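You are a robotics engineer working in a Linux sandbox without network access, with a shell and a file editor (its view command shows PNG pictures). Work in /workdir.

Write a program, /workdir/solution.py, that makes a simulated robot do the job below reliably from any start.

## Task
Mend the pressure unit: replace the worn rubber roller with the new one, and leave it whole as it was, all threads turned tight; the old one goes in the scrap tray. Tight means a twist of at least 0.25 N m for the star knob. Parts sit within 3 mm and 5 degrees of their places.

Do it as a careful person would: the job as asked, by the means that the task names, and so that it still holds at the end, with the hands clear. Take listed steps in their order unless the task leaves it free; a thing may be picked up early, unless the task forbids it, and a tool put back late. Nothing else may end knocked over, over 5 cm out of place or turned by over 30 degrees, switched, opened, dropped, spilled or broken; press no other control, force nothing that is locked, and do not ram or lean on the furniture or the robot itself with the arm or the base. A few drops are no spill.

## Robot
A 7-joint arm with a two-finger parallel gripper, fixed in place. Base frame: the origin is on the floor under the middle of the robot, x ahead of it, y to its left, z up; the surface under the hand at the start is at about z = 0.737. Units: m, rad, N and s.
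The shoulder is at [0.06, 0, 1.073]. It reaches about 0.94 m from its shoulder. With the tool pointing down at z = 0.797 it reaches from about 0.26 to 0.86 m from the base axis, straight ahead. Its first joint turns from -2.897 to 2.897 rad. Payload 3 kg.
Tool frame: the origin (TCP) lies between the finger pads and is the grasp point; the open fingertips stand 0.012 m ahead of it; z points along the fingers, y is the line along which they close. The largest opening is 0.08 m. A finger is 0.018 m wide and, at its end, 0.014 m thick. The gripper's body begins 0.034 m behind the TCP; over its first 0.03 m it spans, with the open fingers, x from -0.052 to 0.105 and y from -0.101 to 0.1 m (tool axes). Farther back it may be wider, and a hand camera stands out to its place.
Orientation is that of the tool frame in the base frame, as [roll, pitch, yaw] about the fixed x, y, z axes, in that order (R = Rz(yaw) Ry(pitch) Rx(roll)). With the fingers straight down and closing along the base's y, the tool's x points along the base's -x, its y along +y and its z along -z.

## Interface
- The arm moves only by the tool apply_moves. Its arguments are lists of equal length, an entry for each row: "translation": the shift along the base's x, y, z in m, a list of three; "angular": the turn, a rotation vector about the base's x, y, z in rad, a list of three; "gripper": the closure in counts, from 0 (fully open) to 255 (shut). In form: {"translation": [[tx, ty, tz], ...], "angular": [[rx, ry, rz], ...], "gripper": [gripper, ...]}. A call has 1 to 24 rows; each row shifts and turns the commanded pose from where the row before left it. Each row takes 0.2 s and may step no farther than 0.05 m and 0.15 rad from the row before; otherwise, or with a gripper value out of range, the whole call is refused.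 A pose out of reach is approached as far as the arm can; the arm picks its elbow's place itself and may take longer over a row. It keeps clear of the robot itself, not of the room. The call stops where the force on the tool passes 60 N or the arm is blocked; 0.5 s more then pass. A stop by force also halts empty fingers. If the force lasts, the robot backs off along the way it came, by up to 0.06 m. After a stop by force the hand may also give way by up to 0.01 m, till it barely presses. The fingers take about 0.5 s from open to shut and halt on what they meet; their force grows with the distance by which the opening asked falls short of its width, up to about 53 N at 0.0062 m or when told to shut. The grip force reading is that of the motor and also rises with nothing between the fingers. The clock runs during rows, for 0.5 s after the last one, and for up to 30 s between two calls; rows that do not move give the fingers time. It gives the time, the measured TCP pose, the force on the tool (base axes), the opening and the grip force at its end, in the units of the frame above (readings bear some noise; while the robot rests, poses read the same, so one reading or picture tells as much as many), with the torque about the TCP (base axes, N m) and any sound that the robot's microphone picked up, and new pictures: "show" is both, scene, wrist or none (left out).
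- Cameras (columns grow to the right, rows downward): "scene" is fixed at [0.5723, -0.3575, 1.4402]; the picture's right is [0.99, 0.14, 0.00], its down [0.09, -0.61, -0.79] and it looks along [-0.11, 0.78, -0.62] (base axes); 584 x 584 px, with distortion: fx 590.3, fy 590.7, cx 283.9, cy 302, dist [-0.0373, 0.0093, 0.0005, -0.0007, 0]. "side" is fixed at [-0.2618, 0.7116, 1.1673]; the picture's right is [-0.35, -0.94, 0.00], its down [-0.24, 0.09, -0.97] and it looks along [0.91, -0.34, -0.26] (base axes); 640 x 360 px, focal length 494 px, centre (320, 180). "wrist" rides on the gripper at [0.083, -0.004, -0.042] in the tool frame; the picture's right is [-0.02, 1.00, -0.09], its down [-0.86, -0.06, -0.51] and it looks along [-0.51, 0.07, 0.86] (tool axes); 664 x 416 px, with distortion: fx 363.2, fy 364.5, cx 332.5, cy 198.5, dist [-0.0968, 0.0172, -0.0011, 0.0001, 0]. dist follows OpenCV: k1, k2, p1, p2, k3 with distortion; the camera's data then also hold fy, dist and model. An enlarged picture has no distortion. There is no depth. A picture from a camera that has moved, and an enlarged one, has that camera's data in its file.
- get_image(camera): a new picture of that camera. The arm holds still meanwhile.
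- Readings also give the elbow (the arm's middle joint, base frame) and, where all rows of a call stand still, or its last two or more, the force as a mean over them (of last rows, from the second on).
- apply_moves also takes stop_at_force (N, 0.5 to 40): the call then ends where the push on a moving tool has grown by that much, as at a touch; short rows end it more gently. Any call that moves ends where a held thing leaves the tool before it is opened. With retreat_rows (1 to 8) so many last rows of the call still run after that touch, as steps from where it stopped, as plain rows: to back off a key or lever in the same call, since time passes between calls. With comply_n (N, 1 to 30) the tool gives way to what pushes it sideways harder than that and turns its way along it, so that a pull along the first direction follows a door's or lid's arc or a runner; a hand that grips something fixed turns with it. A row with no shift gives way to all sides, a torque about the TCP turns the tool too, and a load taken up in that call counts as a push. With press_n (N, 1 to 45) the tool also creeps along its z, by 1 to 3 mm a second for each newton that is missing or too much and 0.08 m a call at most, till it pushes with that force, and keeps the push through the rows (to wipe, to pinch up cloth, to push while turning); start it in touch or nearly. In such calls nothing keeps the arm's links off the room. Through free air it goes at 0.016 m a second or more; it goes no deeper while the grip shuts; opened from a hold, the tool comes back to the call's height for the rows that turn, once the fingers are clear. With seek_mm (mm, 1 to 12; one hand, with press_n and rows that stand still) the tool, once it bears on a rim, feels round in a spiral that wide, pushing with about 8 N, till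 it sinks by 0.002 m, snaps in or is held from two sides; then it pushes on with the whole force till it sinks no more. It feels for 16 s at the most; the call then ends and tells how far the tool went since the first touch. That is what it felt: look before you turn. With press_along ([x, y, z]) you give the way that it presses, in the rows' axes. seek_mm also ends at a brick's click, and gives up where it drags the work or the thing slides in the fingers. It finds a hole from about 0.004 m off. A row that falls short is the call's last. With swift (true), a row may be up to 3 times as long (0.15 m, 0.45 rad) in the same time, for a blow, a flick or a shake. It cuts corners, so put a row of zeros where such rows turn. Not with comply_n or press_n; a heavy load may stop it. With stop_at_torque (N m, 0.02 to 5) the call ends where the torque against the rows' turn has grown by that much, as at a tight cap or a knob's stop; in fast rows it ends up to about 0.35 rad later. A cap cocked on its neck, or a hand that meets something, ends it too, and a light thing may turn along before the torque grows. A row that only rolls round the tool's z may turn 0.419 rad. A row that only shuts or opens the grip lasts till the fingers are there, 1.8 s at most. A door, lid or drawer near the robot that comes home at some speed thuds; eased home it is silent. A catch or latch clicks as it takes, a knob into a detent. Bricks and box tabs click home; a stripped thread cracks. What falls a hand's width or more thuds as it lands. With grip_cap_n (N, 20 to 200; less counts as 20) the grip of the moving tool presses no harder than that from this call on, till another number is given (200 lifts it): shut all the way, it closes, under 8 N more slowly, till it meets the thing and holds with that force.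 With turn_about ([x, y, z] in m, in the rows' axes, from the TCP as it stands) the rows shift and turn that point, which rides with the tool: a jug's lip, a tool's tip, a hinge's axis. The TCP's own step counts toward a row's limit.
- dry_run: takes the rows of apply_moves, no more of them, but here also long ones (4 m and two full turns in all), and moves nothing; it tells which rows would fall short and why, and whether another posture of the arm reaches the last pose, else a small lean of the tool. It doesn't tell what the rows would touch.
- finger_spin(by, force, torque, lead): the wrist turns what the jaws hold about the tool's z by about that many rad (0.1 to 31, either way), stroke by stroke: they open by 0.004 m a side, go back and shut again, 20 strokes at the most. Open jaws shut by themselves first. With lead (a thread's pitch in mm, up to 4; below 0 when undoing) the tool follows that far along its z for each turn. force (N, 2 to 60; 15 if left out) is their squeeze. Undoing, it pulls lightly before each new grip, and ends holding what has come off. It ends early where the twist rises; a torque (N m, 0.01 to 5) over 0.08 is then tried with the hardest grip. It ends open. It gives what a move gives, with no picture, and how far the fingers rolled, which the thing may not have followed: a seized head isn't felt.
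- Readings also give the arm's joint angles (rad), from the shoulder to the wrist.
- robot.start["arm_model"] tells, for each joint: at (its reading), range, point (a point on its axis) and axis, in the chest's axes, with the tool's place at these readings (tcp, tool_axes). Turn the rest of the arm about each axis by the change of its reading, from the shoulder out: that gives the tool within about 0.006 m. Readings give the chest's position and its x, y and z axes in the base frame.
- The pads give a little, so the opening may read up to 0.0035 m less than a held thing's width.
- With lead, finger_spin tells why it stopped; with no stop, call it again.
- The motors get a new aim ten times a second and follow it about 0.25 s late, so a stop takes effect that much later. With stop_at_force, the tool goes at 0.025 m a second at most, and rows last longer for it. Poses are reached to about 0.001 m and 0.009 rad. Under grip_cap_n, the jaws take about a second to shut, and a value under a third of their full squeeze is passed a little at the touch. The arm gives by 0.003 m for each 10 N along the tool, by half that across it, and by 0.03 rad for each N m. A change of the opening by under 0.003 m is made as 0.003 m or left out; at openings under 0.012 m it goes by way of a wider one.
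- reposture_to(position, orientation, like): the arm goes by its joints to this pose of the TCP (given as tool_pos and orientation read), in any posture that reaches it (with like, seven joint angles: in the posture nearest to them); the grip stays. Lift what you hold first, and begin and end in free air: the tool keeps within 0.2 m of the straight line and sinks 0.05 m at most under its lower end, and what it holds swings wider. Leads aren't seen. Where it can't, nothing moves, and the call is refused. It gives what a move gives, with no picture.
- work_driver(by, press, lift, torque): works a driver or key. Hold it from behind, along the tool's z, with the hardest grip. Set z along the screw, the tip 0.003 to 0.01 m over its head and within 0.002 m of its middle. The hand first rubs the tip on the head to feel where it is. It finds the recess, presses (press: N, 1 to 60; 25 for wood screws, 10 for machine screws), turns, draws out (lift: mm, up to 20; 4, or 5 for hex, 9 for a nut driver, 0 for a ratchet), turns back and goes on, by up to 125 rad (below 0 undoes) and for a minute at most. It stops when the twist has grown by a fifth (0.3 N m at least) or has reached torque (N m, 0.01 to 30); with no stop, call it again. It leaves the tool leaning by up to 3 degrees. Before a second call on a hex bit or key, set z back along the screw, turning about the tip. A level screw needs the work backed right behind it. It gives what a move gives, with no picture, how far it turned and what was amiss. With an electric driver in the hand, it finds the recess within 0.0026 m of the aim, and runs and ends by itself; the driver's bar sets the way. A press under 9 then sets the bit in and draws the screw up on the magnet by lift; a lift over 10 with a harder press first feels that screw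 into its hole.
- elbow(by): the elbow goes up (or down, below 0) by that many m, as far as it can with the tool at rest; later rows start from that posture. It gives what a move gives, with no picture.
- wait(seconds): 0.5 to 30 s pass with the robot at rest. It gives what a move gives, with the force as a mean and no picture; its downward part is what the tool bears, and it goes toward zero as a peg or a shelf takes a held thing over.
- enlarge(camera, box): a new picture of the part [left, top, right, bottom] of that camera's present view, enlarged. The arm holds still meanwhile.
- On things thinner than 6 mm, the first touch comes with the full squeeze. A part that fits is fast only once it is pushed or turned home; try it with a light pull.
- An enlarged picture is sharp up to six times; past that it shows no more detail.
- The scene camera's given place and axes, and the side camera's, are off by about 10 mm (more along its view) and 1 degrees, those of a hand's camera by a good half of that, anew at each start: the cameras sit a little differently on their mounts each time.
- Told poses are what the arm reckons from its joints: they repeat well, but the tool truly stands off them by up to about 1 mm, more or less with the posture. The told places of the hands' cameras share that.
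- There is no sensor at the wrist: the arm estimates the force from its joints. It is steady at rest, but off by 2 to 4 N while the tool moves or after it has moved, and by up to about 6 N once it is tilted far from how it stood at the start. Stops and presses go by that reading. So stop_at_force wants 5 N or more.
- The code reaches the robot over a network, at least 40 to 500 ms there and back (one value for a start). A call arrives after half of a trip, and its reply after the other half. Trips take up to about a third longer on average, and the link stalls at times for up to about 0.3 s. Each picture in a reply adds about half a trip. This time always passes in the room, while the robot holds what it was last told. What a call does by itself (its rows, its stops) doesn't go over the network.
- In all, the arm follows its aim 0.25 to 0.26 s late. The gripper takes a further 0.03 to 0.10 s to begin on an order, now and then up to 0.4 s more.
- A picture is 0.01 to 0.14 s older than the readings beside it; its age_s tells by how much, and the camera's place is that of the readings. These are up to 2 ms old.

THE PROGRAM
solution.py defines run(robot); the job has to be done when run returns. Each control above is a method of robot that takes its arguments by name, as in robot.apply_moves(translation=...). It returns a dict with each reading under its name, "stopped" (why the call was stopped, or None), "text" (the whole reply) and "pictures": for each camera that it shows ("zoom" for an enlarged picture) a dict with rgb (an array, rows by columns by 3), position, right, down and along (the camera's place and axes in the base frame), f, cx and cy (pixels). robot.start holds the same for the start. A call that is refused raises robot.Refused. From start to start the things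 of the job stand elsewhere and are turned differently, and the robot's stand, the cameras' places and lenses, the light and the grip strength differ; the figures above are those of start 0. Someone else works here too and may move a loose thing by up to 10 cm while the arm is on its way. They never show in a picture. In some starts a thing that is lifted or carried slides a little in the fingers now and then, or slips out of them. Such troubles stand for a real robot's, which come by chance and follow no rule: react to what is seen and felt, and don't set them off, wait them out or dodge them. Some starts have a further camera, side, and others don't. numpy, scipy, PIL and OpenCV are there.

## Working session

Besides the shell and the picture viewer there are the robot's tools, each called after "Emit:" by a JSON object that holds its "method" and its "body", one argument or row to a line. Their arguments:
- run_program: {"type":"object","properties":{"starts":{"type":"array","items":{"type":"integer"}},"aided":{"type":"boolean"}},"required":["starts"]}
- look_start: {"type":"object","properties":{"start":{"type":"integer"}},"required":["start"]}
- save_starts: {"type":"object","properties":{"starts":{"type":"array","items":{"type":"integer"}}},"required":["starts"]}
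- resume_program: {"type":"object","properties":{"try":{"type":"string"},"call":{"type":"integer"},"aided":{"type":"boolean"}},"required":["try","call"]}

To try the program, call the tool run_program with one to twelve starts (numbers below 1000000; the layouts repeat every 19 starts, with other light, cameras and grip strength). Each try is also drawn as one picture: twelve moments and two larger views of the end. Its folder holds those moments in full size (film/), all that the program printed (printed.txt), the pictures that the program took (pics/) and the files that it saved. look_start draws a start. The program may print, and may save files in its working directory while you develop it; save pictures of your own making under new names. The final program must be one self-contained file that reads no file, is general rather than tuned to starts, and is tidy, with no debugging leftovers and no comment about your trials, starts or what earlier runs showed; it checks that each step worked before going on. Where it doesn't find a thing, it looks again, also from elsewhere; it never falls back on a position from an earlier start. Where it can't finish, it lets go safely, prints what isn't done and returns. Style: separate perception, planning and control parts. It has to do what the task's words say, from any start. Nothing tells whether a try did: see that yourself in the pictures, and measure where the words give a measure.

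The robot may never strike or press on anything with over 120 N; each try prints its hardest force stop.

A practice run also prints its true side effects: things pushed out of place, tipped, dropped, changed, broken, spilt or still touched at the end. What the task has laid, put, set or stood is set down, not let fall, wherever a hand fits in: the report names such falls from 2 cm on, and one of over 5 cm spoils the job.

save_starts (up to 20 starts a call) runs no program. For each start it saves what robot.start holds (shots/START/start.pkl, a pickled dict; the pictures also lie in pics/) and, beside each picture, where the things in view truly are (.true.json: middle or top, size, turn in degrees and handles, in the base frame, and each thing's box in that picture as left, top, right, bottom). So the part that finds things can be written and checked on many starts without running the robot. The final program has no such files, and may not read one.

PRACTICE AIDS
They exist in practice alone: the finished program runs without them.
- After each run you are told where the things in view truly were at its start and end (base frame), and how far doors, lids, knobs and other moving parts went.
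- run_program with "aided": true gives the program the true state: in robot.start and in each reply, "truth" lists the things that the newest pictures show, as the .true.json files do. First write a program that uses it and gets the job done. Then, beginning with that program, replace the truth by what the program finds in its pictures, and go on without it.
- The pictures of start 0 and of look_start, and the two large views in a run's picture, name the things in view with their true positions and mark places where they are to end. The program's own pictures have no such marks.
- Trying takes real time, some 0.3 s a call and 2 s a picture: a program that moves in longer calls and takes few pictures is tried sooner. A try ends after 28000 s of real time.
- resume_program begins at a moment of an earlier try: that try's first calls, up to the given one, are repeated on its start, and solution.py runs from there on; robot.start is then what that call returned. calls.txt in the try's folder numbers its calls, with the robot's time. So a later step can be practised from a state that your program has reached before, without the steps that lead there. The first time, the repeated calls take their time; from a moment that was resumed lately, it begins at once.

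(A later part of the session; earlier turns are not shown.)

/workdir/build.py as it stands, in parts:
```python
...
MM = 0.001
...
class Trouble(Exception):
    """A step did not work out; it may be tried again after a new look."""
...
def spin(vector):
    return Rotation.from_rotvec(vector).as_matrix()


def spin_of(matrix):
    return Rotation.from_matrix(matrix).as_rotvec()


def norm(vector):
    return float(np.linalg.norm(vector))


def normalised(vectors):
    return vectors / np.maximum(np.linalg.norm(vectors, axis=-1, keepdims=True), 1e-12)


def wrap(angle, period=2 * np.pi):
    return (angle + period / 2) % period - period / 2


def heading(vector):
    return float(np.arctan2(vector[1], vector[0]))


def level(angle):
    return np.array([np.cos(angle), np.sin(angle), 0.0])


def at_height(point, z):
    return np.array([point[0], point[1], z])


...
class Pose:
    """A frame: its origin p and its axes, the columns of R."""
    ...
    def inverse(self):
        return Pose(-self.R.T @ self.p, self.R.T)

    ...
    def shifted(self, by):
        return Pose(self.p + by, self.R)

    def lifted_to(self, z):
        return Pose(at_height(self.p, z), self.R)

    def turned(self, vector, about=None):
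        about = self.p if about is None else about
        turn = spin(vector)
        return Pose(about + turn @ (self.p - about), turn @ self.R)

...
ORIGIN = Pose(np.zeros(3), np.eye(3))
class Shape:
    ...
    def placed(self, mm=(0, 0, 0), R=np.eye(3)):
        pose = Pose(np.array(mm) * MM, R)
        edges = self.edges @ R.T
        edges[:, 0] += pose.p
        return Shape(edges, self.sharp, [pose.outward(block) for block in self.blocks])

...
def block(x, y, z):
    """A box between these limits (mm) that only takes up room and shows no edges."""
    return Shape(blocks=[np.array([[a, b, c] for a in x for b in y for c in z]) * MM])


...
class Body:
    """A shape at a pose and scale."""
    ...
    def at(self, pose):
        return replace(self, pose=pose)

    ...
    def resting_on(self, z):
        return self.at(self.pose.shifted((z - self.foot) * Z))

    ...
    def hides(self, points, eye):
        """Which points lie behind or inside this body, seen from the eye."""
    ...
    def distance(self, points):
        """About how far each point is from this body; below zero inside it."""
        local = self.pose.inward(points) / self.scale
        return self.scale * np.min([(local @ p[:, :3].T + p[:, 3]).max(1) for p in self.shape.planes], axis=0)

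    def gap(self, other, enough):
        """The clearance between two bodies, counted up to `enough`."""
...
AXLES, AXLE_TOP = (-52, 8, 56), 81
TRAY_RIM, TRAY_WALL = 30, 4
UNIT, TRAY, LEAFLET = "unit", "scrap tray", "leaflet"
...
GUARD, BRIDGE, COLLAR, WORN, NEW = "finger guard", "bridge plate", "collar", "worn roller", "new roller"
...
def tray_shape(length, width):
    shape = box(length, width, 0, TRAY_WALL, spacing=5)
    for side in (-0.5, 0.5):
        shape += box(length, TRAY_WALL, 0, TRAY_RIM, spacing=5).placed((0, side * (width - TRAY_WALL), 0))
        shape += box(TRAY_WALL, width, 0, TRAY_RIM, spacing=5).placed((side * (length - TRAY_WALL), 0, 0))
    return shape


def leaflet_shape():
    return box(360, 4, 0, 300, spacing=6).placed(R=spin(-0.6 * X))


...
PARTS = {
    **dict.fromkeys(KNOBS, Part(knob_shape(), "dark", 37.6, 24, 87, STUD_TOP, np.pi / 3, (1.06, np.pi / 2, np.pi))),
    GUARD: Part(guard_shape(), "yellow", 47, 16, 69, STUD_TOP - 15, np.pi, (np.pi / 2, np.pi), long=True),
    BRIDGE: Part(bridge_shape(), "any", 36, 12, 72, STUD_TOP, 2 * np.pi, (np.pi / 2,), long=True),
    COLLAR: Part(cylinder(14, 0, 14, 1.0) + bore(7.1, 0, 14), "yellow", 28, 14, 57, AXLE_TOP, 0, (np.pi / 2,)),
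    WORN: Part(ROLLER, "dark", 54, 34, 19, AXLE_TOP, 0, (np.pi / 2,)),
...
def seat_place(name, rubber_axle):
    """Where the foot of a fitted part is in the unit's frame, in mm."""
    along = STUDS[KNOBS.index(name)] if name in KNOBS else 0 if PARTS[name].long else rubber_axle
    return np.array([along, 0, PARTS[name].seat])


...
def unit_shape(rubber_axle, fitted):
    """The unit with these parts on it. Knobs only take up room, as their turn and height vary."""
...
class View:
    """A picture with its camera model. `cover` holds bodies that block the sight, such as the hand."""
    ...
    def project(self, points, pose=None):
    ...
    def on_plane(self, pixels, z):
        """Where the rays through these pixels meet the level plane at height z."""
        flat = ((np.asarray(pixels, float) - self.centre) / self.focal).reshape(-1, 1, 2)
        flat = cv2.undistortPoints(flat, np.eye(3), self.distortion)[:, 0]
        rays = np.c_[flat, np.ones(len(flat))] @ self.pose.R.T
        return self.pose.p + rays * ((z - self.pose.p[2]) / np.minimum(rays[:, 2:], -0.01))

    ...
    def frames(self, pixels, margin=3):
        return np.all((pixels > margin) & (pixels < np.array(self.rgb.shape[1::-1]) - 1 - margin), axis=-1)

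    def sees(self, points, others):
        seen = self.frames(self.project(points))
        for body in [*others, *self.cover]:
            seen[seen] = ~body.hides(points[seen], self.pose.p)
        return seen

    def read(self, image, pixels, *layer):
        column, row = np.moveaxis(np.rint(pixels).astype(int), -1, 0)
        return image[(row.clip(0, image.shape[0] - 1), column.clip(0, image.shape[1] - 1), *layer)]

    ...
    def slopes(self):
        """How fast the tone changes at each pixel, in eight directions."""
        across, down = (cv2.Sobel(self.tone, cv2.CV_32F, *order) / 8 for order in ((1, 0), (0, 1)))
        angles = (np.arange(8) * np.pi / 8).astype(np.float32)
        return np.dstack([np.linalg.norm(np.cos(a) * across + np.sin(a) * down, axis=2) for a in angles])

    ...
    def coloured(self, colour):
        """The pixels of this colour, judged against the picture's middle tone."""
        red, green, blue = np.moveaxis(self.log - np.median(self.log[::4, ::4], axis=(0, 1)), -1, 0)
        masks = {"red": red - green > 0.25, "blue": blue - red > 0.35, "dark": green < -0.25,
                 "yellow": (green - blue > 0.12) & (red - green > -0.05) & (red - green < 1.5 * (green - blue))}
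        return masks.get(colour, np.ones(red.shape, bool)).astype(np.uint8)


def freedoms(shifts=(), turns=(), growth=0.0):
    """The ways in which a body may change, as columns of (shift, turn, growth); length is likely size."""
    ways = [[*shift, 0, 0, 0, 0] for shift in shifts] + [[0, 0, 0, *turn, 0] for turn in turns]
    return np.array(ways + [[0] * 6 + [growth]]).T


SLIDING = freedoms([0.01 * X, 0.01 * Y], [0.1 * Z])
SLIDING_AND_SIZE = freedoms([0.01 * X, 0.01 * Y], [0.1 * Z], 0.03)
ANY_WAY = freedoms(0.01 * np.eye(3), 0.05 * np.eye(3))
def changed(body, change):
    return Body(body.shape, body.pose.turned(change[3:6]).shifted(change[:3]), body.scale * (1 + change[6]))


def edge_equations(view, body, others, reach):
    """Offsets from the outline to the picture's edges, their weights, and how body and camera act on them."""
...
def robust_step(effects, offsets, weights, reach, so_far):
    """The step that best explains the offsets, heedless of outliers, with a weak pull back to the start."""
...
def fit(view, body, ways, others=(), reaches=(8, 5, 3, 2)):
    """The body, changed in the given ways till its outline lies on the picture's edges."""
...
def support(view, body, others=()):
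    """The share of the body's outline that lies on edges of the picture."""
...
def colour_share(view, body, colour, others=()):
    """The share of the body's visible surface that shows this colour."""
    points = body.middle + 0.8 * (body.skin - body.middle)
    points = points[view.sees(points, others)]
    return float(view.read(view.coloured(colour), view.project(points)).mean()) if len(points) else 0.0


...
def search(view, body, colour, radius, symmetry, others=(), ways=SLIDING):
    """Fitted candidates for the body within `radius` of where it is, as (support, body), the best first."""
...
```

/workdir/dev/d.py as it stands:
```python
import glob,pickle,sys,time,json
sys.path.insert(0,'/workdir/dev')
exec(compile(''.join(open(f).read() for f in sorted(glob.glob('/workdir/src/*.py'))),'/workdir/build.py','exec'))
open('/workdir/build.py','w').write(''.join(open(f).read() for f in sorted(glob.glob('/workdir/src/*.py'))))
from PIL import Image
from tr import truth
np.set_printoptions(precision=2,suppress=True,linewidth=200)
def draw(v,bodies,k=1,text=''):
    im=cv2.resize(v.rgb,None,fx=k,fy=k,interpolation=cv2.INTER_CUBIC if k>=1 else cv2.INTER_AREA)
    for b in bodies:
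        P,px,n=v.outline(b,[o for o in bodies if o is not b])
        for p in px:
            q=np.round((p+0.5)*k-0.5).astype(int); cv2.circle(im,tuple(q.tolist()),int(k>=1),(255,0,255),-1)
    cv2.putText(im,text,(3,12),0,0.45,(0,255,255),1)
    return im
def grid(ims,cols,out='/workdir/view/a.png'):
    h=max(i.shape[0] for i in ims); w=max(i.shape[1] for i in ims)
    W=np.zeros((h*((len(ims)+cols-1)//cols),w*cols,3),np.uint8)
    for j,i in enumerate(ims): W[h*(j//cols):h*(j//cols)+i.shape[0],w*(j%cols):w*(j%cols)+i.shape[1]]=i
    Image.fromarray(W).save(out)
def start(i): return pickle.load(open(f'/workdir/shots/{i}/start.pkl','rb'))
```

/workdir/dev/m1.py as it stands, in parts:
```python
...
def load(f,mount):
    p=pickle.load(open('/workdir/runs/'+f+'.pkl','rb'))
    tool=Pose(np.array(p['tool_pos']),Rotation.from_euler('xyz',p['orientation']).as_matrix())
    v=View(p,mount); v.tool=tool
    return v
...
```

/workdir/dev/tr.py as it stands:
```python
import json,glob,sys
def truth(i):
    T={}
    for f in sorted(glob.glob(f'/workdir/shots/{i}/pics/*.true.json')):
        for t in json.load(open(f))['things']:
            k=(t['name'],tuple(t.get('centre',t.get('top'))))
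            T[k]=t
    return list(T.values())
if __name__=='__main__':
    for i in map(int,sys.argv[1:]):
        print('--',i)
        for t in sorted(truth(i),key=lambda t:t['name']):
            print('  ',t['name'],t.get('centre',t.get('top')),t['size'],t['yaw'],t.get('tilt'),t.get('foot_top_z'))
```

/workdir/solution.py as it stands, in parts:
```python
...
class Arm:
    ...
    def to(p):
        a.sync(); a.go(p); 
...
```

```bash
cd /workdir && cat > src/e_world.py <<'E'
def calibrate(views, sightings, unit):
    """The wrist camera's true seat and the unit's pose and size, from its sighting in each view."""
    ways = freedoms(0.02 * np.eye(3), [0.1 * Z], 0.05)
    leeway = np.array([0.01] * 3 + [0.02] * 3)

    def moved(mount, by):
        return mount @ Pose((leeway * by)[:3], spin((leeway * by)[3:]))

    def misses(x):
        mount, skin = moved(ORIGIN, x[5:]), changed(unit, ways @ x[:5]).skin[::20]
        errors = [x]
        for view, sighting in zip(views, sightings):
            pixels = view.project(sighting.skin[::20])
            errors.append((view.project(skin, view.told @ mount) - pixels)[view.frames(pixels)].ravel())
        return np.concatenate(errors)

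    total = least_squares(misses, np.zeros(11), loss="soft_l1").x
    unit, mount = changed(unit, ways @ total[:5]), moved(ORIGIN, total[5:])
    for reach in (6, 4, 3, 2, 2):
        for view in views:
            view.pose = view.told @ mount
        rows = zip(*(edge_equations(view, unit, (), reach) for view in views))
        offsets, weights, by_body, by_camera = map(np.concatenate, rows)
        step = robust_step(np.c_[by_body @ ways, by_camera * leeway], offsets, weights, reach, total)
        unit, mount, total = changed(unit, ways @ step[:5]), moved(mount, step[5:]), total + step
    return mount, unit


def find_tray(view, table):
    """The blue tray, if it is in full view: its footprint is what its outline covers at foot and rim alike."""
    mask = cv2.morphologyEx(view.coloured("blue"), cv2.MORPH_OPEN, np.ones((3, 3)))
    mask = cv2.morphologyEx(mask, cv2.MORPH_CLOSE, np.ones((9, 9)))
    contours = cv2.findContours(mask, cv2.RETR_EXTERNAL, cv2.CHAIN_APPROX_SIMPLE)[0]
    for contour in sorted(contours, key=cv2.contourArea, reverse=True):
        if cv2.contourArea(contour) < 400 or not view.frames(contour[:, 0], margin=1).all():
            continue
        foot, rim = (cv2.convexHull((view.on_plane(contour[:, 0], z)[:, :2] / MM).astype(np.float32))
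                     for z in (table, table + TRAY_RIM * MM))
        area, print_ = cv2.intersectConvexConvex(foot, rim)
        if area > 0:
            middle, sides, degrees = cv2.minAreaRect(print_)
            if 75 < min(sides) and max(sides) < 220 and area > 0.85 * np.prod(sides):
                return Body(tray_shape(*sides), Pose(at_height(np.array(middle) * MM, table), spin(np.radians(degrees) * Z)))
    return None


def bare_table(view, around):
    """The pixels of the smooth, unbroken surface on which most of the points `around` lie."""
    busy = (cv2.GaussianBlur(view.slopes.max(2), (0, 0), 1.0) > 0.012 + 2.5 * view.grain).astype(np.uint8)
    _, specks, stats, _ = cv2.connectedComponentsWithStats(busy)
    smooth = ((busy == 0) | (stats[:, 2:4].max(1) < 16)[specks]).astype(np.uint8)
    _, regions = cv2.connectedComponents(cv2.erode(smooth, np.ones((9, 9))))
    pixels = view.project(around)
    votes = np.bincount(view.read(regions, pixels[view.frames(pixels)]), minlength=2)[1:]
    return np.isin(regions, 1 + np.flatnonzero(votes > max(0.15 * votes.sum(), 5)))


class World:
    """What is known: where the things are, which parts are on the unit and where the table is bare."""

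    SURE = 0.55

    def __init__(self):
        self.table = 0.74
        self.axle = AXLES[0]
        self.fitted = frozenset(PARTS) - {NEW}
        self.things = {}
        self.bare_views = []

    @property
    def unit(self):
        return self.things[UNIT]

    @property
    def mm(self):
        """The true length of a nominal millimetre."""
        return MM * self.unit.scale

    def set_fitted(self, fitted):
        self.fitted = frozenset(fitted)
        self.things[UNIT] = replace(self.unit, shape=unit_shape(self.axle, self.fitted))
        for name in self.fitted:
            self.things.pop(name, None)

    def seated(self, name):
        seat = Pose(seat_place(name, self.axle) * self.mm, np.eye(3))
        return Body(PARTS[name].shape, self.unit.pose @ seat, self.unit.scale)

    def body(self, name):
        return self.seated(name) if name in self.fitted else self.things[name]

    def besides(self, name=None):
        """All bodies but this one."""
        things = dict(self.things)
        if name in self.fitted:
            things[UNIT] = replace(self.unit, shape=unit_shape(self.axle, self.fitted - {name}))
        return [body for other, body in things.items() if other != name]

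    def spot_unit(self, view, near, radius, ways=SLIDING_AND_SIZE):
        """The whole unit in a picture whose camera is only roughly known, either way round, or None."""
        model = Body(unit_shape(self.axle, self.fitted), Pose(at_height(near, self.table), np.eye(3)), 0.96)
        found = search(view, model, "any", radius, np.pi, ways=ways)
        return found[0][1] if found and found[0][0] > self.SURE else None

    def read_build(self, views):
        """Settle which way round the unit stands and on which axle its rubber roller is."""
        def build(turn, axle):
            return Body(unit_shape(axle, self.fitted), self.unit.pose.turned(turn * Z), self.unit.scale)

        scores = {option: sum(support(view, build(*option)) for view in views) for option in product((0, np.pi), AXLES)}
        turn, self.axle = max(scores, key=scores.get)
        self.things[UNIT] = build(turn, self.axle)
        return scores

    def note_bare(self, view):
        ring = [self.unit.pose.outward([x, side * 0.09, 0]) for x in np.arange(-0.3, 0.3, 0.01) for side in (-1, 1)]
        ring = np.array(ring)[view.sees(np.array(ring), self.besides())]
        self.bare_views.append((view, bare_table(view, ring)))

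    def is_table(self, points):
        """Which points were seen as bare table or lie right by a thing that stands on it."""
        known = [body.distance(points) < 0.05 for body in self.besides(LEAFLET)]
        for view, mask in self.bare_views:
            pixels = view.project(points)
            known.append(view.frames(pixels) & view.read(mask, pixels))
        return np.any(known, axis=0)

    def follow(self, name, view):
        """Refine a thing's pose from where it is believed to be; tells whether it was there."""
        others = self.besides(name)
        if name == TRAY:
            found = find_tray(view, self.table)
        else:
            fits = [fit(view, self.things[name], SLIDING, others, reaches) for reaches in ((4, 3, 2), (14, 10, 6, 3, 2))]
            quality, found = max(((support(view, body, others), body) for body in fits), key=lambda entry: entry[0])
            found = found if self.convincing(name, view, quality, found) else None
        if found:
            self.things[name] = found
        return found is not None

    def convincing(self, name, view, quality, body):
        colour = PARTS[name].colour if name in PARTS else "any"
        return quality > self.SURE and colour_share(view, body, colour, self.besides(name)) > 0.4

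    def seek(self, name, view, near, radius):
        """Search the picture for a thing within `radius` of a place; tells whether it was found."""
        if name == TRAY:
            return self.follow(name, view)
        if name in PARTS:
            part = PARTS[name]
            shape, colour, rests = part.shape, part.colour, [(0, part.symmetry)] + [(tip, 2 * np.pi) for tip in part.tips]
        else:
            shape, colour, rests = self.unit.shape if name == UNIT else leaflet_shape(), "any", [(0, 2 * np.pi)]
        yaw = self.things.get(name, self.unit).pose.yaw
        found = []
        for tip, symmetry in rests:
            model = Body(shape, Pose(near, spin(yaw * Z) @ spin(tip * X)), 1.0 if name == LEAFLET else self.unit.scale)
            found += search(view, model.resting_on(self.table), colour, radius, symmetry, self.besides(name))
        for quality, body in sorted(found, key=lambda entry: -entry[0]):
            if self.convincing(name, view, quality, body):
                self.things[name] = body
                return True
        return False


E
cat > src/f_plan.py <<'E'
# ====================================================================== planning

FINGERTIP = 0.012       # how far the fingers reach beyond the TCP
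PLAY = 0.012            # how much wider than a part the fingers open
WIDE_OPEN = 0.08


def tool_pose(point, yaw, pitch=0.0):
    """The tool pointing down with its x along `yaw`, then leaned about the line of its fingers."""
    return Pose(np.array(point, float), np.c_[level(yaw), level(yaw - np.pi / 2), -Z] @ spin(pitch * Y))


@lru_cache(maxsize=None)
def finger_shape(opening_mm):
    inner = opening_mm / 2
    finger = block((-10, 10), (inner, inner + 15), (-10, 12)) + block((-11, 11), (inner, inner + 27), (-34, -8))
    return finger + finger.placed(R=spin(np.pi * Z))


class Hand:
    """The hand's shape and what it holds: `load` is the held part as a body in the tool frame."""

    def __init__(self, camera):
        self.camera = camera
        x, y, _ = camera.p / MM
        self.palm = (block((-24, 24), (-102, 102), (-65, -34)) + block((-33, 33), (-106, 106), (-110, -65))
                     + block((-53, -20), (-22, 22), (-92, -46)) + block((-60, 60), (-90, 90), (-220, -110))
                     + block((x - 20, x + 25), (y - 21, y + 21), (-80, -32)) + block((30, x), (-12, 12), (-110, -62)))
        self.holds = self.load = None

    def bodies(self, pose, opening):
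        bodies = [Body(self.palm, pose), Body(finger_shape(round(opening / MM)), pose)]
        return bodies + [self.load.at(pose @ self.load.pose)] if self.load else bodies


class Reach:
    """Which tool poses the arm can take."""

    def __init__(self, start):
        model = start["arm_model"]
        joints = np.array(model["point"])
        self.shoulder = np.array(start["chest position"]) + joints[1]
        self.span = norm(joints[3] - joints[1]) + norm(joints[5] - joints[3]) - 0.012
        to_tool, axis = np.array(model["tcp"]) - joints[5], np.array(model["axis"][6])
        self.hand_length, self.hand_offset = to_tool @ axis, norm(np.cross(to_tool, axis))
        self.least_twist, self.most_twist = model["range"][6] + np.array([0.55, -0.45])

    def bearing(self, point):
        return heading(point - self.shoulder)

    def twist(self, pose):
        """About the angle of the last joint; it is zero with the tool's x toward the shoulder."""
        middle = (self.least_twist + self.most_twist) / 2
        return middle + wrap(self.bearing(pose.p) + np.pi - pose.yaw - middle)

    def yaw_for(self, point, twist):
        return self.bearing(point) + np.pi - twist

    def spare(self, pose):
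        """How much farther the arm could stretch."""
        x, y, z = pose.inward(self.shoulder)
        return self.span - np.hypot(np.hypot(x, y) - self.hand_offset, z + self.hand_length)

    def allows(self, pose):
        return (self.spare(pose) >= 0 and norm((pose.p - self.shoulder)[:2]) > 0.28
                and self.least_twist <= self.twist(pose) <= self.most_twist)

    def leaned(self, pose):
        """The pose, leaned outward just enough to come within reach."""
        axis = level(self.bearing(pose.p) - np.pi / 2)
        leans = (pose.turned(angle * axis) for angle in np.arange(0, 0.7, 0.02))
        return next((lean for lean in leans if self.spare(lean) >= 0), pose)


class Planner:
    """Chooses grasps, places, viewpoints and routes."""

    def __init__(self, world, hand, reach):
        self.world, self.hand, self.reach = world, hand, reach

    def room(self, body, obstacles, enough):
        return min([enough] + [body.gap(obstacle, enough) for obstacle in obstacles])

    def opening(self, name):
        return PARTS[name].width * self.world.mm + PLAY

    def strain(self, pose, name):
        """How awkward this pose is for taking or leaving a part; infinite where the hand doesn't fit."""
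        if not self.reach.allows(pose):
            return np.inf
        palm, fingers = self.hand.bodies(pose, self.opening(name))[:2]
        rooms = np.array([self.room(body, self.world.besides(name), 0.012) for body in (palm, fingers)])
        if rooms.min() < 1.5 * MM or palm.foot < self.world.table + 4 * MM:
            return np.inf
        lean = np.arccos(min(1.0, -pose.R[2, 2]))
        return np.sum(1 - rooms / 0.012) + 10 * lean + 0.03 * abs(self.reach.twist(pose) + 0.4)

    def easiest(self, poses, name):
        strains = [self.strain(pose, name) for pose in poses]
        if min(strains) == np.inf:
            raise Trouble(f"the hand has no room at the {name}")
        return poses[int(np.argmin(strains))]

    def grasp(self, name, body):
        part = PARTS[name]
        point = body.pose.outward(max(part.grip * self.world.mm, FINGERTIP + 2.5 * MM) * Z)
        yaws = body.pose.yaw + np.array([0, np.pi]) if part.long else self.world.unit.pose.yaw + np.arange(24) * np.pi / 12
        return self.easiest([tool_pose(point, yaw, pitch) for pitch in (0, -0.15, 0.15, -0.3, 0.3) for yaw in yaws], name)

    def holding(self, pose):
        """The tool pose that has the held part at this pose; a round part may be turned about its axis."""
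        turns = [0] if PARTS[self.hand.holds].long else np.arange(24) * np.pi / 12
        poses = [pose.turned(turn * Z) @ self.hand.load.pose.inverse() for turn in turns]
        return self.easiest([self.reach.leaned(tool) for tool in poses], self.hand.holds)

    def parking(self, held):
        """The nearest free place on the table where the held part can be left and taken up again."""
        unit, name = self.world.unit, self.hand.holds
        spots = unit.pose.outward([(x, y, 0) for x in np.arange(-0.5, 0.5, 0.02) for y in np.arange(-0.3, 0.3, 0.02)])
        spots = spots[self.world.is_table(spots)]
        yaw = unit.pose.yaw + np.pi * round(wrap(held.pose.yaw - unit.pose.yaw) / np.pi)
        for margin in (0.08, 0.05, 0.03):
            half = np.ptp(held.shape.corners, axis=0) / 2 + margin
            patch = [(x, y, 0) for x in np.linspace(-half[0], half[0], 25) for y in np.linspace(-half[1], half[1], 15)]
            for spot in sorted(spots, key=lambda spot: norm(spot - held.pose.p)):
                parked = held.at(Pose(spot, spin(yaw * Z)))
                tools = [parked.pose.turned(turn * Z) @ self.hand.load.pose.inverse()
                         for turn in ([0] if PARTS[name].long else np.arange(8) * np.pi / 4)]
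                if (self.reach.spare(tool_pose(spot, 0)) > 0.02
                        and self.room(parked, self.world.besides(), 0.045) >= 0.045
                        and self.world.is_table(parked.pose.outward(patch)).all()
                        and min(self.strain(tool_pose(tool.p, tool.yaw), name) for tool in tools) < 0.07):
                    return parked.pose
        raise Trouble(f"there is no free place for the {name}")

    def scrap_place(self):
        """A place on the tray's floor; toward the robot if the middle is hard to reach."""
        tray = self.world.things[TRAY]
        leeway = (np.ptp(tray.shape.corners, axis=0)[:2] / 2 - 0.04).clip(0)
        short = max(0.0, 0.01 - self.reach.spare(tool_pose(tray.pose.p + 0.035 * Z, 0)))
        inward = normalised(tray.pose.inward(self.reach.shoulder)[:2])
        return tray.pose @ Pose(at_height(np.clip(short * inward, -leeway, leeway), TRAY_WALL * MM), np.eye(3))

    def raised_clear(self, pose, opening, margin=0.02):
        """The pose, lifted till hand and load are clear of all things."""
        obstacles = self.world.besides()
        while any(body.foot < self.world.table + 0.04 or self.room(body, obstacles, margin) < margin
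                  for body in self.hand.bodies(pose, opening)):
            pose = pose.shifted(5 * MM * Z)
        return pose

    def viewpoint(self, target, distance, twist=0.0, pitch=0.0):
        """A tool pose from which the wrist camera looks at the target."""
        tool = tool_pose(target, self.reach.yaw_for(target, twist), pitch)
        tool = tool.shifted(-tool.R @ self.hand.camera.outward(distance * (Z - 0.1 * Y)))
        return self.within_reach(self.raised_clear(tool, WIDE_OPEN, 0.04))

    def within_reach(self, tool):
        outward = level(self.reach.bearing(tool.p))
        while norm((tool.p - self.reach.shoulder)[:2]) < 0.3:
            tool = tool.shifted(0.01 * outward)
        while self.reach.spare(tool) < 0.01:
            tool = tool.shifted(0.01 * normalised(self.reach.shoulder - tool.p))
        return tool

    def close_viewpoint(self, tool, opening, target, lens):
        """A pose near the tool's from which the camera (as in the view `lens`) sees most of the target."""
        points = target.skin[::len(target.skin) // 150 + 1]
        obstacles = [body for body in self.world.besides() if body is not target]

        def merit(pose):
            camera = pose @ self.hand.camera
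            seen = lens.frames(lens.project(points, camera), margin=15)
            for body in self.hand.bodies(pose, opening)[1:] + obstacles:
                seen &= ~body.hides(points, camera.p)
            return seen.mean() - 2.5 * norm(pose.p - tool.p)

        shifts = product((0, -0.04, 0.04, 0.08), (0, -0.07, 0.07), (0.04, 0.08, 0.13))
        poses = [tool.shifted(spin(tool.yaw * Z) @ shift) for shift in shifts]
        return max((self.raised_clear(self.within_reach(pose), opening) for pose in poses), key=merit)

    def route(self, start, goal, opening):
        """Waypoints up, across and down to the goal. A load travels no higher than it has to."""
        turn = wrap(self.reach.bearing(goal.p) - self.reach.bearing(start.p)) + self.reach.twist(start) - self.reach.twist(goal)
        leans = [spin_of(pose.R @ tool_pose(pose.p, pose.yaw).R.T) for pose in (start, goal)]
        steps = []
        for t in np.linspace(0, 1, 2 + int(max(norm((goal.p - start.p)[:2]) / 0.03, abs(turn) / 0.14))):
            step = tool_pose(start.p + t * (goal.p - start.p), start.yaw + t * turn).turned(leans[0] + t * (leans[1] - leans[0]))
            height = min(start.p[2], goal.p[2]) if self.hand.load else max(start.p[2], goal.p[2])
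            steps.append(self.raised_clear(step.lifted_to(height), opening))
        heights = [step.p[2] for step in steps]
        return [step.lifted_to(max(heights[max(k - 1, 0):k + 2])) for k, step in enumerate(steps)] + [goal]


E
cat > src/g_arm.py <<'E'
# ====================================================================== control

class Arm:
    """Moves the arm and keeps its latest readings; `aim` is the pose that it was last sent to."""

    def __init__(self, robot):
        self.robot = robot
        self.note(robot.start)
        self.aim, self.opening = self.pose, WIDE_OPEN

    def note(self, reply):
        self.reply = reply
        self.pose = Pose(np.array(reply["tool_pos"]), Rotation.from_euler("xyz", reply["orientation"]).as_matrix())
        self.width, self.wrist = reply["gripper_width"], reply["joint angles"][6]
        self.torque = reply["wrist_torque"][2]

    def move(self, *poses, stride=0.04, swing=0.145, rest=0, **options):
        """Go through these poses, then stand for `rest` rows; tells whether the arm was stopped."""
        rows = []
        for before, after in zip((self.aim, *poses), poses):
            shift, turn = after.p - before.p, spin_of(after.R @ before.R.T)
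            count = int(np.ceil(max(norm(shift) / stride, norm(turn) / swing) - 1e-6))
            rows += [np.r_[shift, turn] / max(count, 1)] * count
            self.aim = after
        rows = np.array(rows + [np.zeros(6)] * (rest if rows else max(rest, 1)))
        for batch in np.array_split(rows, -(-len(rows) // 24)):
            closure = int(np.clip(round(255 * (1 - self.opening / WIDE_OPEN)), 0, 255))
            self.note(self.robot.apply_moves(translation=batch[:, :3].tolist(), angular=batch[:, 3:].tolist(),
                                             gripper=[closure] * len(batch), **options))
            if self.reply["stopped"]:
                break
        if self.reply["stopped"] or "press_n" in options or norm(self.pose.p - self.aim.p) > 0.008:
            self.aim = self.pose
        return bool(self.reply["stopped"])

    def settle(self, goal, tolerance=0.3 * MM, lever=0.03):
        """Creep up to the goal till points within `lever` of the tool are that close to their places."""
        self.move(goal)
        for _ in range(6):
            shift, turn = goal.p - self.pose.p, spin_of(goal.R @ self.pose.R.T)
            if max(norm(shift * [1, 1, 0.4]), lever * norm(turn * [0.4, 0.4, 1])) < tolerance:
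                break
            self.move(self.aim.shifted(0.6 * shift).turned(0.6 * turn))
        self.aim = self.pose

    def rise(self, by, **options):
        return self.move(self.aim.shifted(by * Z), **options)

    def turn(self, angle, rise=0.0, swing=0.4, **options):
        """Roll about the vertical, counter-clockwise from above, rising as it goes."""
        count = int(np.ceil(abs(angle) / swing))
        axis = -self.aim.R[:, 2] if swing > 0.15 else Z
        steps = [self.aim.turned(t * angle * axis).shifted(t * rise * Z) for t in np.arange(1, count + 1) / count]
        return self.move(*steps, swing=swing, **options)

    def grip(self, opening):
        self.opening = opening
        self.move(rest=2)

    def picture(self):
        self.move(rest=1, show="wrist")
        return self.reply["pictures"]["wrist"]


E
cat > src/h_job.py <<'E'
# ====================================================================== the job

class Job:
    def __init__(self, robot):
        self.robot, self.arm, self.world, self.reach = robot, Arm(robot), World(), Reach(robot.start)
        self.view = View(robot.start["pictures"]["wrist"])
        self.mount = ORIGIN
        self.hand = Hand(self.arm.pose.inverse() @ self.view.pose)
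        self.plan = Planner(self.world, self.hand, self.reach)

    # ---- getting about and looking

    def travel(self, goal):
        opening = self.arm.width if self.hand.load else max(self.arm.width, self.arm.opening)
        stopped = self.arm.move(*self.plan.route(self.arm.aim, goal, opening), stride=0.03 if self.hand.load else 0.045)
        if stopped:
            raise Trouble("the arm was stopped on its way")

    def look(self, viewpoint=None):
        if viewpoint:
            self.travel(viewpoint)
        picture = self.arm.picture()
        self.view = View(picture, self.mount, self.hand.bodies(self.arm.pose, self.arm.width)[1:])
        return self.view

    def unit_guesses(self):
        """Where to look for the unit: where the fixed cameras see it, then all round the robot."""
        bearings = self.reach.bearing(self.arm.pose.p) + np.array(sorted(np.arange(-1.5, 1.6, 0.1), key=abs))
        ring = np.array([at_height(self.reach.shoulder + 0.62 * level(bearing), self.world.table) for bearing in bearings])
        for camera in ("scene", "side"):
            if camera in self.robot.start["pictures"]:
                view = View(self.robot.start["pictures"][camera])
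                ahead = ring[np.argmin(np.linalg.norm(view.project(ring) - view.centre, axis=1))]
                unit = self.world.spot_unit(view, ahead, 0.6)
                if unit:
                    yield unit.pose.p
        yield from ring[np.round((bearings - bearings[0]) / 0.1) % 5 == 0]

    def survey(self):
        """Find the unit, calibrate the wrist camera on it and map what stands around it."""
        world = self.world
        for guess in self.unit_guesses():
            unit = world.spot_unit(self.look(self.plan.viewpoint(guess + 0.05 * Z, 0.42)), guess, 0.25)
            if unit:
                break
        else:
            raise Trouble("the unit is nowhere to be seen")
        world.things[UNIT] = unit
        views, sightings = [self.view], [unit]
        for twist, pitch in ((1.3, -0.3), (0, 0.3), (0, -0.45), (-1.5, -0.3), (-2.9, -0.2)):
            view = self.look(self.plan.viewpoint(unit.middle, 0.25, twist, pitch))
            found = search(view, unit, "any", 0.04, 0, ways=ANY_WAY)
            if found and found[0][0] > world.SURE:
                views, sightings = views + [view], sightings + [found[0][1]]
        if len(views) < 4:
            raise Trouble("the unit could not be measured")
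        self.mount, world.things[UNIT] = calibrate(views, sightings, unit)
        self.hand.camera = self.arm.pose.inverse() @ self.view.told @ self.mount
        world.table = world.unit.foot
        world.read_build(views)
        for along in (-0.25, 0.25):
            views.append(self.look(self.plan.viewpoint(world.unit.pose.outward(along * X), 0.42, pitch=-0.15)))
        for view in (views[0], *views[-2:]):
            world.note_bare(view)


def run(robot):
    job = Job(robot)
    job.survey()
E
cat > dev/tap.py <<'E'


# ---- development wrapper
import pickle as _pk, time as _tm, traceback as _tb
np.set_printoptions(precision=1,suppress=True,linewidth=200)
_LOG=[]; _S={'n':0,'pic':0,'truth':{}}
def dlog(*a): _LOG.append(' '.join(map(str,a)))
class Tap:
    def __init__(s,r): s.r=r; s.start=r.start
    def __getattr__(s,name):
        def call(**kw):
            r=getattr(s.r,name)(**kw); _S['n']+=1
            if 'tool_pos' in r:
                o={k:v for k,v in kw.items() if k not in('translation','angular','gripper')}
                snd=[x for x in r['text'].split('\n') if 'sound' in x or 'heard' in x]
                dlog(f"  #{_S['n']} t{r['clock']:.0f} n{len(kw.get('gripper',[]))} d{np.sum(kw.get('translation',[[0]]),0)*1000} a{np.degrees(np.sum(kw.get('angular',[[0]]),0))} g{kw.get('gripper',[0])[0]} {o or ''} -> p{np.array(r['tool_pos'])*1000} y{np.degrees(r['orientation'][2]):.1f} F{np.array(r['ft_force'])} T{r['wrist_torque'][2]} w{r['gripper_width']*1000:.1f} q{r['joint angles'][6]:.2f}",(r['stopped'] or '')[:90],snd or '')
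            if r.get('truth') is not None: _S['truth']=r['truth']
            return r
        return call
def _pack(b): return None if b is None else (b.pose.p,b.pose.R,b.scale,np.ptp(b.shape.corners,axis=0))
def _state(j):
    w=j.world
    return dict(table=w.table,axle=w.axle,fitted=w.fitted,things={k:_pack(b) for k,b in w.things.items()},holds=j.hand.holds,load=_pack(j.hand.load),
                mount=(j.mount.p,j.mount.R),tool=(j.arm.pose.p,j.arm.pose.R),width=j.arm.width,opening=j.arm.opening,truth=_S['truth'],n=_S['n'])
_picture=Arm.picture
def _pic(arm):
    p=_picture(arm); st=_state(_S['job']); st['pic']={**p,'rgb':cv2.imencode('.png',p['rgb'])[1]}
    _pk.dump(st,open(f"v{_S['pic']:03d}.pkl",'wb')); dlog(f"  v{_S['pic']}"); _S['pic']+=1
    return p
Arm.picture=_pic
_init=Job.__init__
def _ini(j,r): _init(j,r); _S['job']=j
Job.__init__=_ini
def _spy(cls,name,show):
    f=getattr(cls,name) if cls else globals()[name]
    def g(*a,**k):
        r=f(*a,**k); dlog('  *',name,show(r,*a)); return r
    if cls: setattr(cls,name,g)
    else: globals()[name]=g
def _b(b): return 'None' if b is None else f"{b.pose.p*1000} y{np.degrees(b.pose.yaw):.2f} t{np.degrees(b.tilt):.1f} s{b.scale:.3f}"
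_spy(None,'search',lambda r,*a:[(round(q,2),_b(b)) for q,b in r[:1]]+[round(q,2) for q,b in r[1:]])
_spy(None,'calibrate',lambda r,*a:f"{r[0].p*1000} {spin_of(r[0].R)*1000} {_b(r[1])} {[round(support(v,r[1]),2) for v in a[0]]}")
_spy(None,'find_tray',lambda r,*a:_b(r)+(str(np.ptp(r.shape.corners,axis=0)*1000) if r else ''))
_spy(World,'read_build',lambda r,w,v:f"{w.axle} {_b(w.unit)} {r and [round(x,2) for x in r.values()]}")
_spy(World,'convincing',lambda r,w,n,v,q,b:f"{n} {r} q{q:.2f} c{colour_share(v,b,PARTS[n].colour if n in PARTS else 'any',w.besides(n)):.2f} {_b(b)}")
_run=run
def run(robot):
    t=_tm.process_time()
    try: _run(Tap(robot))
    except Exception: print(_tb.format_exc()[-1500:])
    finally:
        open('log.txt','w').write('\n'.join(_LOG)+'\n'); print('cpu',round(_tm.process_time()-t),'calls',_S['n'],'pics',_S['pic'])
_print=print
def print(*a): _print(*a); dlog(*a)
E
cat > dev/mk.sh <<'E'
#!/bin/bash
cd /workdir; cat src/*.py > solution.py; for f in "$@"; do cat dev/$f.py >> solution.py; done; python -m py_compile solution.py
E
chmod +x dev/mk.sh; dev/mk.sh tap; python - <<'E'
import sys; sys.path.insert(0,'dev')
from d import *
s=start(0)
class R: start=s
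j=Job(R); print(j.reach.__dict__, j.reach.twist(j.arm.pose))
for pitch in(-0.3,0,0.3):
    p=j.plan.viewpoint(np.array([.51,.449,.8]),0.25,0,pitch); print(pitch,p.p,(p@j.hand.camera).R[:,2],j.reach.spare(p))
E
```

```text
{'shoulder': array([0.06, 0.  , 1.07]), 'span': 0.7073745060219323, 'hand_length': np.float64(0.20696661), 'hand_offset': 0.08805186508597587, 'least_twist': np.float64(-3.09774), 'most_twist': np.float64(1.62694)} 1.466348570461872
-0.3 [0.47 0.38 0.97] [ 0.48  0.57 -0.67] 0.2892232448436812
0 [0.5  0.42 0.99] [ 0.32  0.41 -0.86] 0.1706562845206001
0.3 [0.54 0.46 0.98] [ 0.12  0.21 -0.97] 0.049208709689733565
```

```bash
cd /workdir && sed -i 's/(0, 0.3), (0, -0.45)/(0, 0.15), (0, -0.45)/' src/h_job.py && dev/mk.sh tap
```

```text
(no output)
```

Emit:
{"method": "run_program", "body": {
  "starts": [1,2,5,7,9,10],
  "aided": true
}}

```text
start 1: the program ran to its end; ended at 72 s after 16 calls; force stops 0; side effects: none; picture: runs/010_start1/film.png
truly, at the start (base frame, m): new roller middle [0.297, 0.629, 0.755], turned -35.0 degrees; steel roller middle [0.114, 0.606, 0.78], turned 2.0 degrees; steel roller middle [0.16, 0.607, 0.78], turned 2.0 degrees; bridge plate middle [0.106, 0.606, 0.812], turned 2.0 degrees; finger guard middle [0.106, 0.606, 0.812], turned 2.0 degrees; star knob middle [0.013, 0.602, 0.834], turned 2.0 degrees; star knob middle [0.2, 0.609, 0.836], turned 90.0 degrees; worn rubber roller middle [0.057, 0.604, 0.773], turned 2.0 degrees; scrap top [0.45, 0.608, 0.741], turned 11.0 degrees
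truly, at the end (base frame, m): new roller middle [0.297, 0.629, 0.755], turned -35.0 degrees; steel roller middle [0.114, 0.606, 0.78], turned 2.0 degrees; steel roller middle [0.16, 0.607, 0.78], turned 2.0 degrees; bridge plate middle [0.106, 0.606, 0.812], turned 2.0 degrees; finger guard middle [0.106, 0.606, 0.812], turned 2.0 degrees; star knob middle [0.013, 0.602, 0.834], turned 2.0 degrees; star knob middle [0.2, 0.609, 0.836], turned 90.0 degrees; worn rubber roller middle [0.057, 0.604, 0.773], turned 2.0 degrees; scrap top [0.45, 0.608, 0.741], turned 11.0 degrees; roller base middle [0.106, 0.606, 0.785], turned 2.0 degrees; scrap tray middle [0.45, 0.608, 0.751], turned 11.0 degrees
cpu 36 calls 16 pics 8

start 2: the program ran to its end; ended at 67 s after 16 calls; force stops 0; side effects: none; picture: runs/010_start2/film.png
truly, at the start (base frame, m): new roller middle [0.481, 0.605, 0.752], turned -62.0 degrees; steel roller middle [0.289, 0.682, 0.776], turned 11.0 degrees; steel roller middle [0.334, 0.69, 0.776], turned 11.0 degrees; bridge plate middle [0.282, 0.68, 0.808], turned 11.0 degrees; finger guard middle [0.282, 0.68, 0.808], turned 11.0 degrees; star knob middle [0.19, 0.663, 0.83], turned 11.0 degrees; star knob middle [0.373, 0.697, 0.832], turned -136.0 degrees; worn rubber roller middle [0.233, 0.671, 0.77], turned 11.0 degrees; scrap top [0.633, 0.616, 0.737], turned -3.0 degrees
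truly, at the end (base frame, m): new roller middle [0.481, 0.605, 0.752], turned -62.0 degrees; steel roller middle [0.289, 0.682, 0.776], turned 11.0 degrees; steel roller middle [0.334, 0.69, 0.776], turned 11.0 degrees; bridge plate middle [0.282, 0.68, 0.808], turned 11.0 degrees; finger guard middle [0.282, 0.68, 0.808], turned 11.0 degrees; star knob middle [0.19, 0.663, 0.83], turned 11.0 degrees; star knob middle [0.373, 0.697, 0.832], turned -136.0 degrees; worn rubber roller middle [0.233, 0.671, 0.77], turned 11.0 degrees; scrap top [0.633, 0.616, 0.737], turned -3.0 degrees; scrap tray middle [0.633, 0.616, 0.748], turned -3.0 degrees; roller base middle [0.282, 0.68, 0.781], turned 11.0 degrees
cpu 35 calls 16 pics 8

start 5: the program ran to its end; ended at 71 s after 16 calls; force stops 0; side effects: none; picture: runs/010_start5/film.png
truly, at the start (base frame, m): new roller middle [0.386, 0.622, 0.749], turned -45.0 degrees; steel roller middle [0.184, 0.614, 0.774], turned 3.0 degrees; steel roller middle [0.23, 0.617, 0.774], turned 3.0 degrees; bridge plate middle [0.176, 0.614, 0.806], turned 3.0 degrees; finger guard middle [0.176, 0.614, 0.806], turned 3.0 degrees; star knob middle [0.082, 0.609, 0.829], turned -161.0 degrees; star knob middle [0.27, 0.619, 0.828], turned 3.0 degrees; worn rubber roller middle [0.126, 0.611, 0.767], turned 3.0 degrees; scrap top [0.531, 0.594, 0.735], turned -11.0 degrees; roller base middle [0.176, 0.614, 0.779], turned 3.0 degrees
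truly, at the end (base frame, m): new roller middle [0.386, 0.622, 0.749], turned -45.0 degrees; steel roller middle [0.184, 0.614, 0.774], turned 3.0 degrees; steel roller middle [0.23, 0.617, 0.774], turned 3.0 degrees; bridge plate middle [0.176, 0.614, 0.806], turned 3.0 degrees; finger guard middle [0.176, 0.614, 0.806], turned 3.0 degrees; star knob middle [0.082, 0.609, 0.829], turned -161.0 degrees; star knob middle [0.27, 0.619, 0.828], turned 3.0 degrees; worn rubber roller middle [0.126, 0.611, 0.767], turned 3.0 degrees; scrap top [0.531, 0.594, 0.735], turned -11.0 degrees; scrap tray middle [0.531, 0.594, 0.747], turned -11.0 degrees; roller base middle [0.176, 0.614, 0.779], turned 3.0 degrees
cpu 36 calls 16 pics 8

start 7: the program ran to its end; ended at 74 s after 16 calls; force stops 0; side effects: none; picture: runs/010_start7/film.png
truly, at the start (base frame, m): new roller middle [0.713, 0.338, 0.752], turned -115.0 degrees; brass collar middle [0.427, 0.46, 0.796], turned -36.0 degrees; steel roller middle [0.475, 0.426, 0.777], turned -36.0 degrees; steel roller middle [0.513, 0.398, 0.777], turned -36.0 degrees; bridge plate middle [0.468, 0.43, 0.809], turned -36.0 degrees; finger guard middle [0.468, 0.43, 0.809], turned -36.0 degrees; star knob middle [0.391, 0.486, 0.833], turned 91.0 degrees; star knob middle [0.546, 0.374, 0.832], turned -36.0 degrees; worn rubber roller middle [0.427, 0.46, 0.77], turned -36.0 degrees; scrap top [0.725, 0.173, 0.737], turned -45.0 degrees
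truly, at the end (base frame, m): new roller middle [0.713, 0.338, 0.752], turned -115.0 degrees; brass collar middle [0.427, 0.46, 0.796], turned -36.0 degrees; steel roller middle [0.475, 0.426, 0.777], turned -36.0 degrees; steel roller middle [0.513, 0.398, 0.777], turned -36.0 degrees; bridge plate middle [0.468, 0.43, 0.809], turned -36.0 degrees; finger guard middle [0.468, 0.43, 0.809], turned -36.0 degrees; star knob middle [0.391, 0.486, 0.833], turned 91.0 degrees; star knob middle [0.546, 0.374, 0.832], turned -36.0 degrees; worn rubber roller middle [0.427, 0.46, 0.77], turned -36.0 degrees; scrap top [0.725, 0.173, 0.737], turned -45.0 degrees; scrap tray middle [0.725, 0.173, 0.748], turned -45.0 degrees; roller base middle [0.468, 0.43, 0.782], turned -36.0 degrees
cpu 37 calls 16 pics 8

start 9: the program ran to its end; ended at 70 s after 16 calls; force stops 0; side effects: none; picture: runs/010_start9/film.png
truly, at the start (base frame, m): new roller middle [0.76, 0.377, 0.761], turned 130.0 degrees; steel roller middle [0.608, 0.437, 0.786], turned -45.0 degrees; steel roller middle [0.641, 0.404, 0.786], turned -45.0 degrees; bridge plate middle [0.602, 0.442, 0.819], turned -45.0 degrees; finger guard middle [0.602, 0.442, 0.819], turned -45.0 degrees; star knob middle [0.534, 0.51, 0.842], turned 109.0 degrees; star knob middle [0.67, 0.375, 0.842], turned -45.0 degrees; worn rubber roller middle [0.566, 0.478, 0.779], turned -45.0 degrees; scrap top [0.85, 0.269, 0.746], turned 130.0 degrees; roller base middle [0.602, 0.442, 0.791], turned -45.0 degrees
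truly, at the end (base frame, m): new roller middle [0.76, 0.377, 0.761], turned 130.0 degrees; steel roller middle [0.608, 0.437, 0.786], turned -45.0 degrees; steel roller middle [0.641, 0.404, 0.786], turned -45.0 degrees; bridge plate middle [0.602, 0.442, 0.819], turned -45.0 degrees; finger guard middle [0.602, 0.442, 0.819], turned -45.0 degrees; star knob middle [0.534, 0.51, 0.842], turned 109.0 degrees; star knob middle [0.67, 0.375, 0.842], turned -45.0 degrees; worn rubber roller middle [0.566, 0.478, 0.779], turned -45.0 degrees; scrap top [0.85, 0.269, 0.746], turned 130.0 degrees; roller base middle [0.602, 0.442, 0.791], turned -45.0 degrees; scrap tray middle [0.85, 0.269, 0.757], turned 130.0 degrees
cpu 35 calls 16 pics 8

start 10: the program ran to its end; ended at 69 s after 16 calls; force stops 0; side effects: none; picture: runs/010_start10/film.png
truly, at the start (base frame, m): new roller middle [0.462, 0.602, 0.748], turned -124.0 degrees; steel roller middle [0.269, 0.714, 0.773], turned -14.0 degrees; steel roller middle [0.312, 0.703, 0.773], turned -14.0 degrees; bridge plate middle [0.262, 0.715, 0.803], turned -14.0 degrees; finger guard middle [0.262, 0.715, 0.803], turned -14.0 degrees; star knob middle [0.174, 0.737, 0.825], turned -14.0 degrees; star knob middle [0.35, 0.694, 0.827], turned -160.0 degrees; worn rubber roller middle [0.215, 0.727, 0.766], turned -14.0 degrees; scrap top [0.587, 0.674, 0.735], turned -24.0 degrees
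truly, at the end (base frame, m): new roller middle [0.462, 0.602, 0.748], turned -124.0 degrees; steel roller middle [0.269, 0.714, 0.773], turned -14.0 degrees; steel roller middle [0.312, 0.703, 0.773], turned -14.0 degrees; bridge plate middle [0.262, 0.715, 0.803], turned -14.0 degrees; finger guard middle [0.262, 0.715, 0.803], turned -14.0 degrees; star knob middle [0.174, 0.737, 0.825], turned -14.0 degrees; star knob middle [0.35, 0.694, 0.827], turned -160.0 degrees; worn rubber roller middle [0.215, 0.727, 0.766], turned -14.0 degrees; scrap top [0.587, 0.674, 0.735], turned -24.0 degrees; scrap tray middle [0.587, 0.674, 0.745], turned -24.0 degrees; roller base middle [0.262, 0.715, 0.777], turned -14.0 degrees
cpu 36 calls 16 pics 8
```

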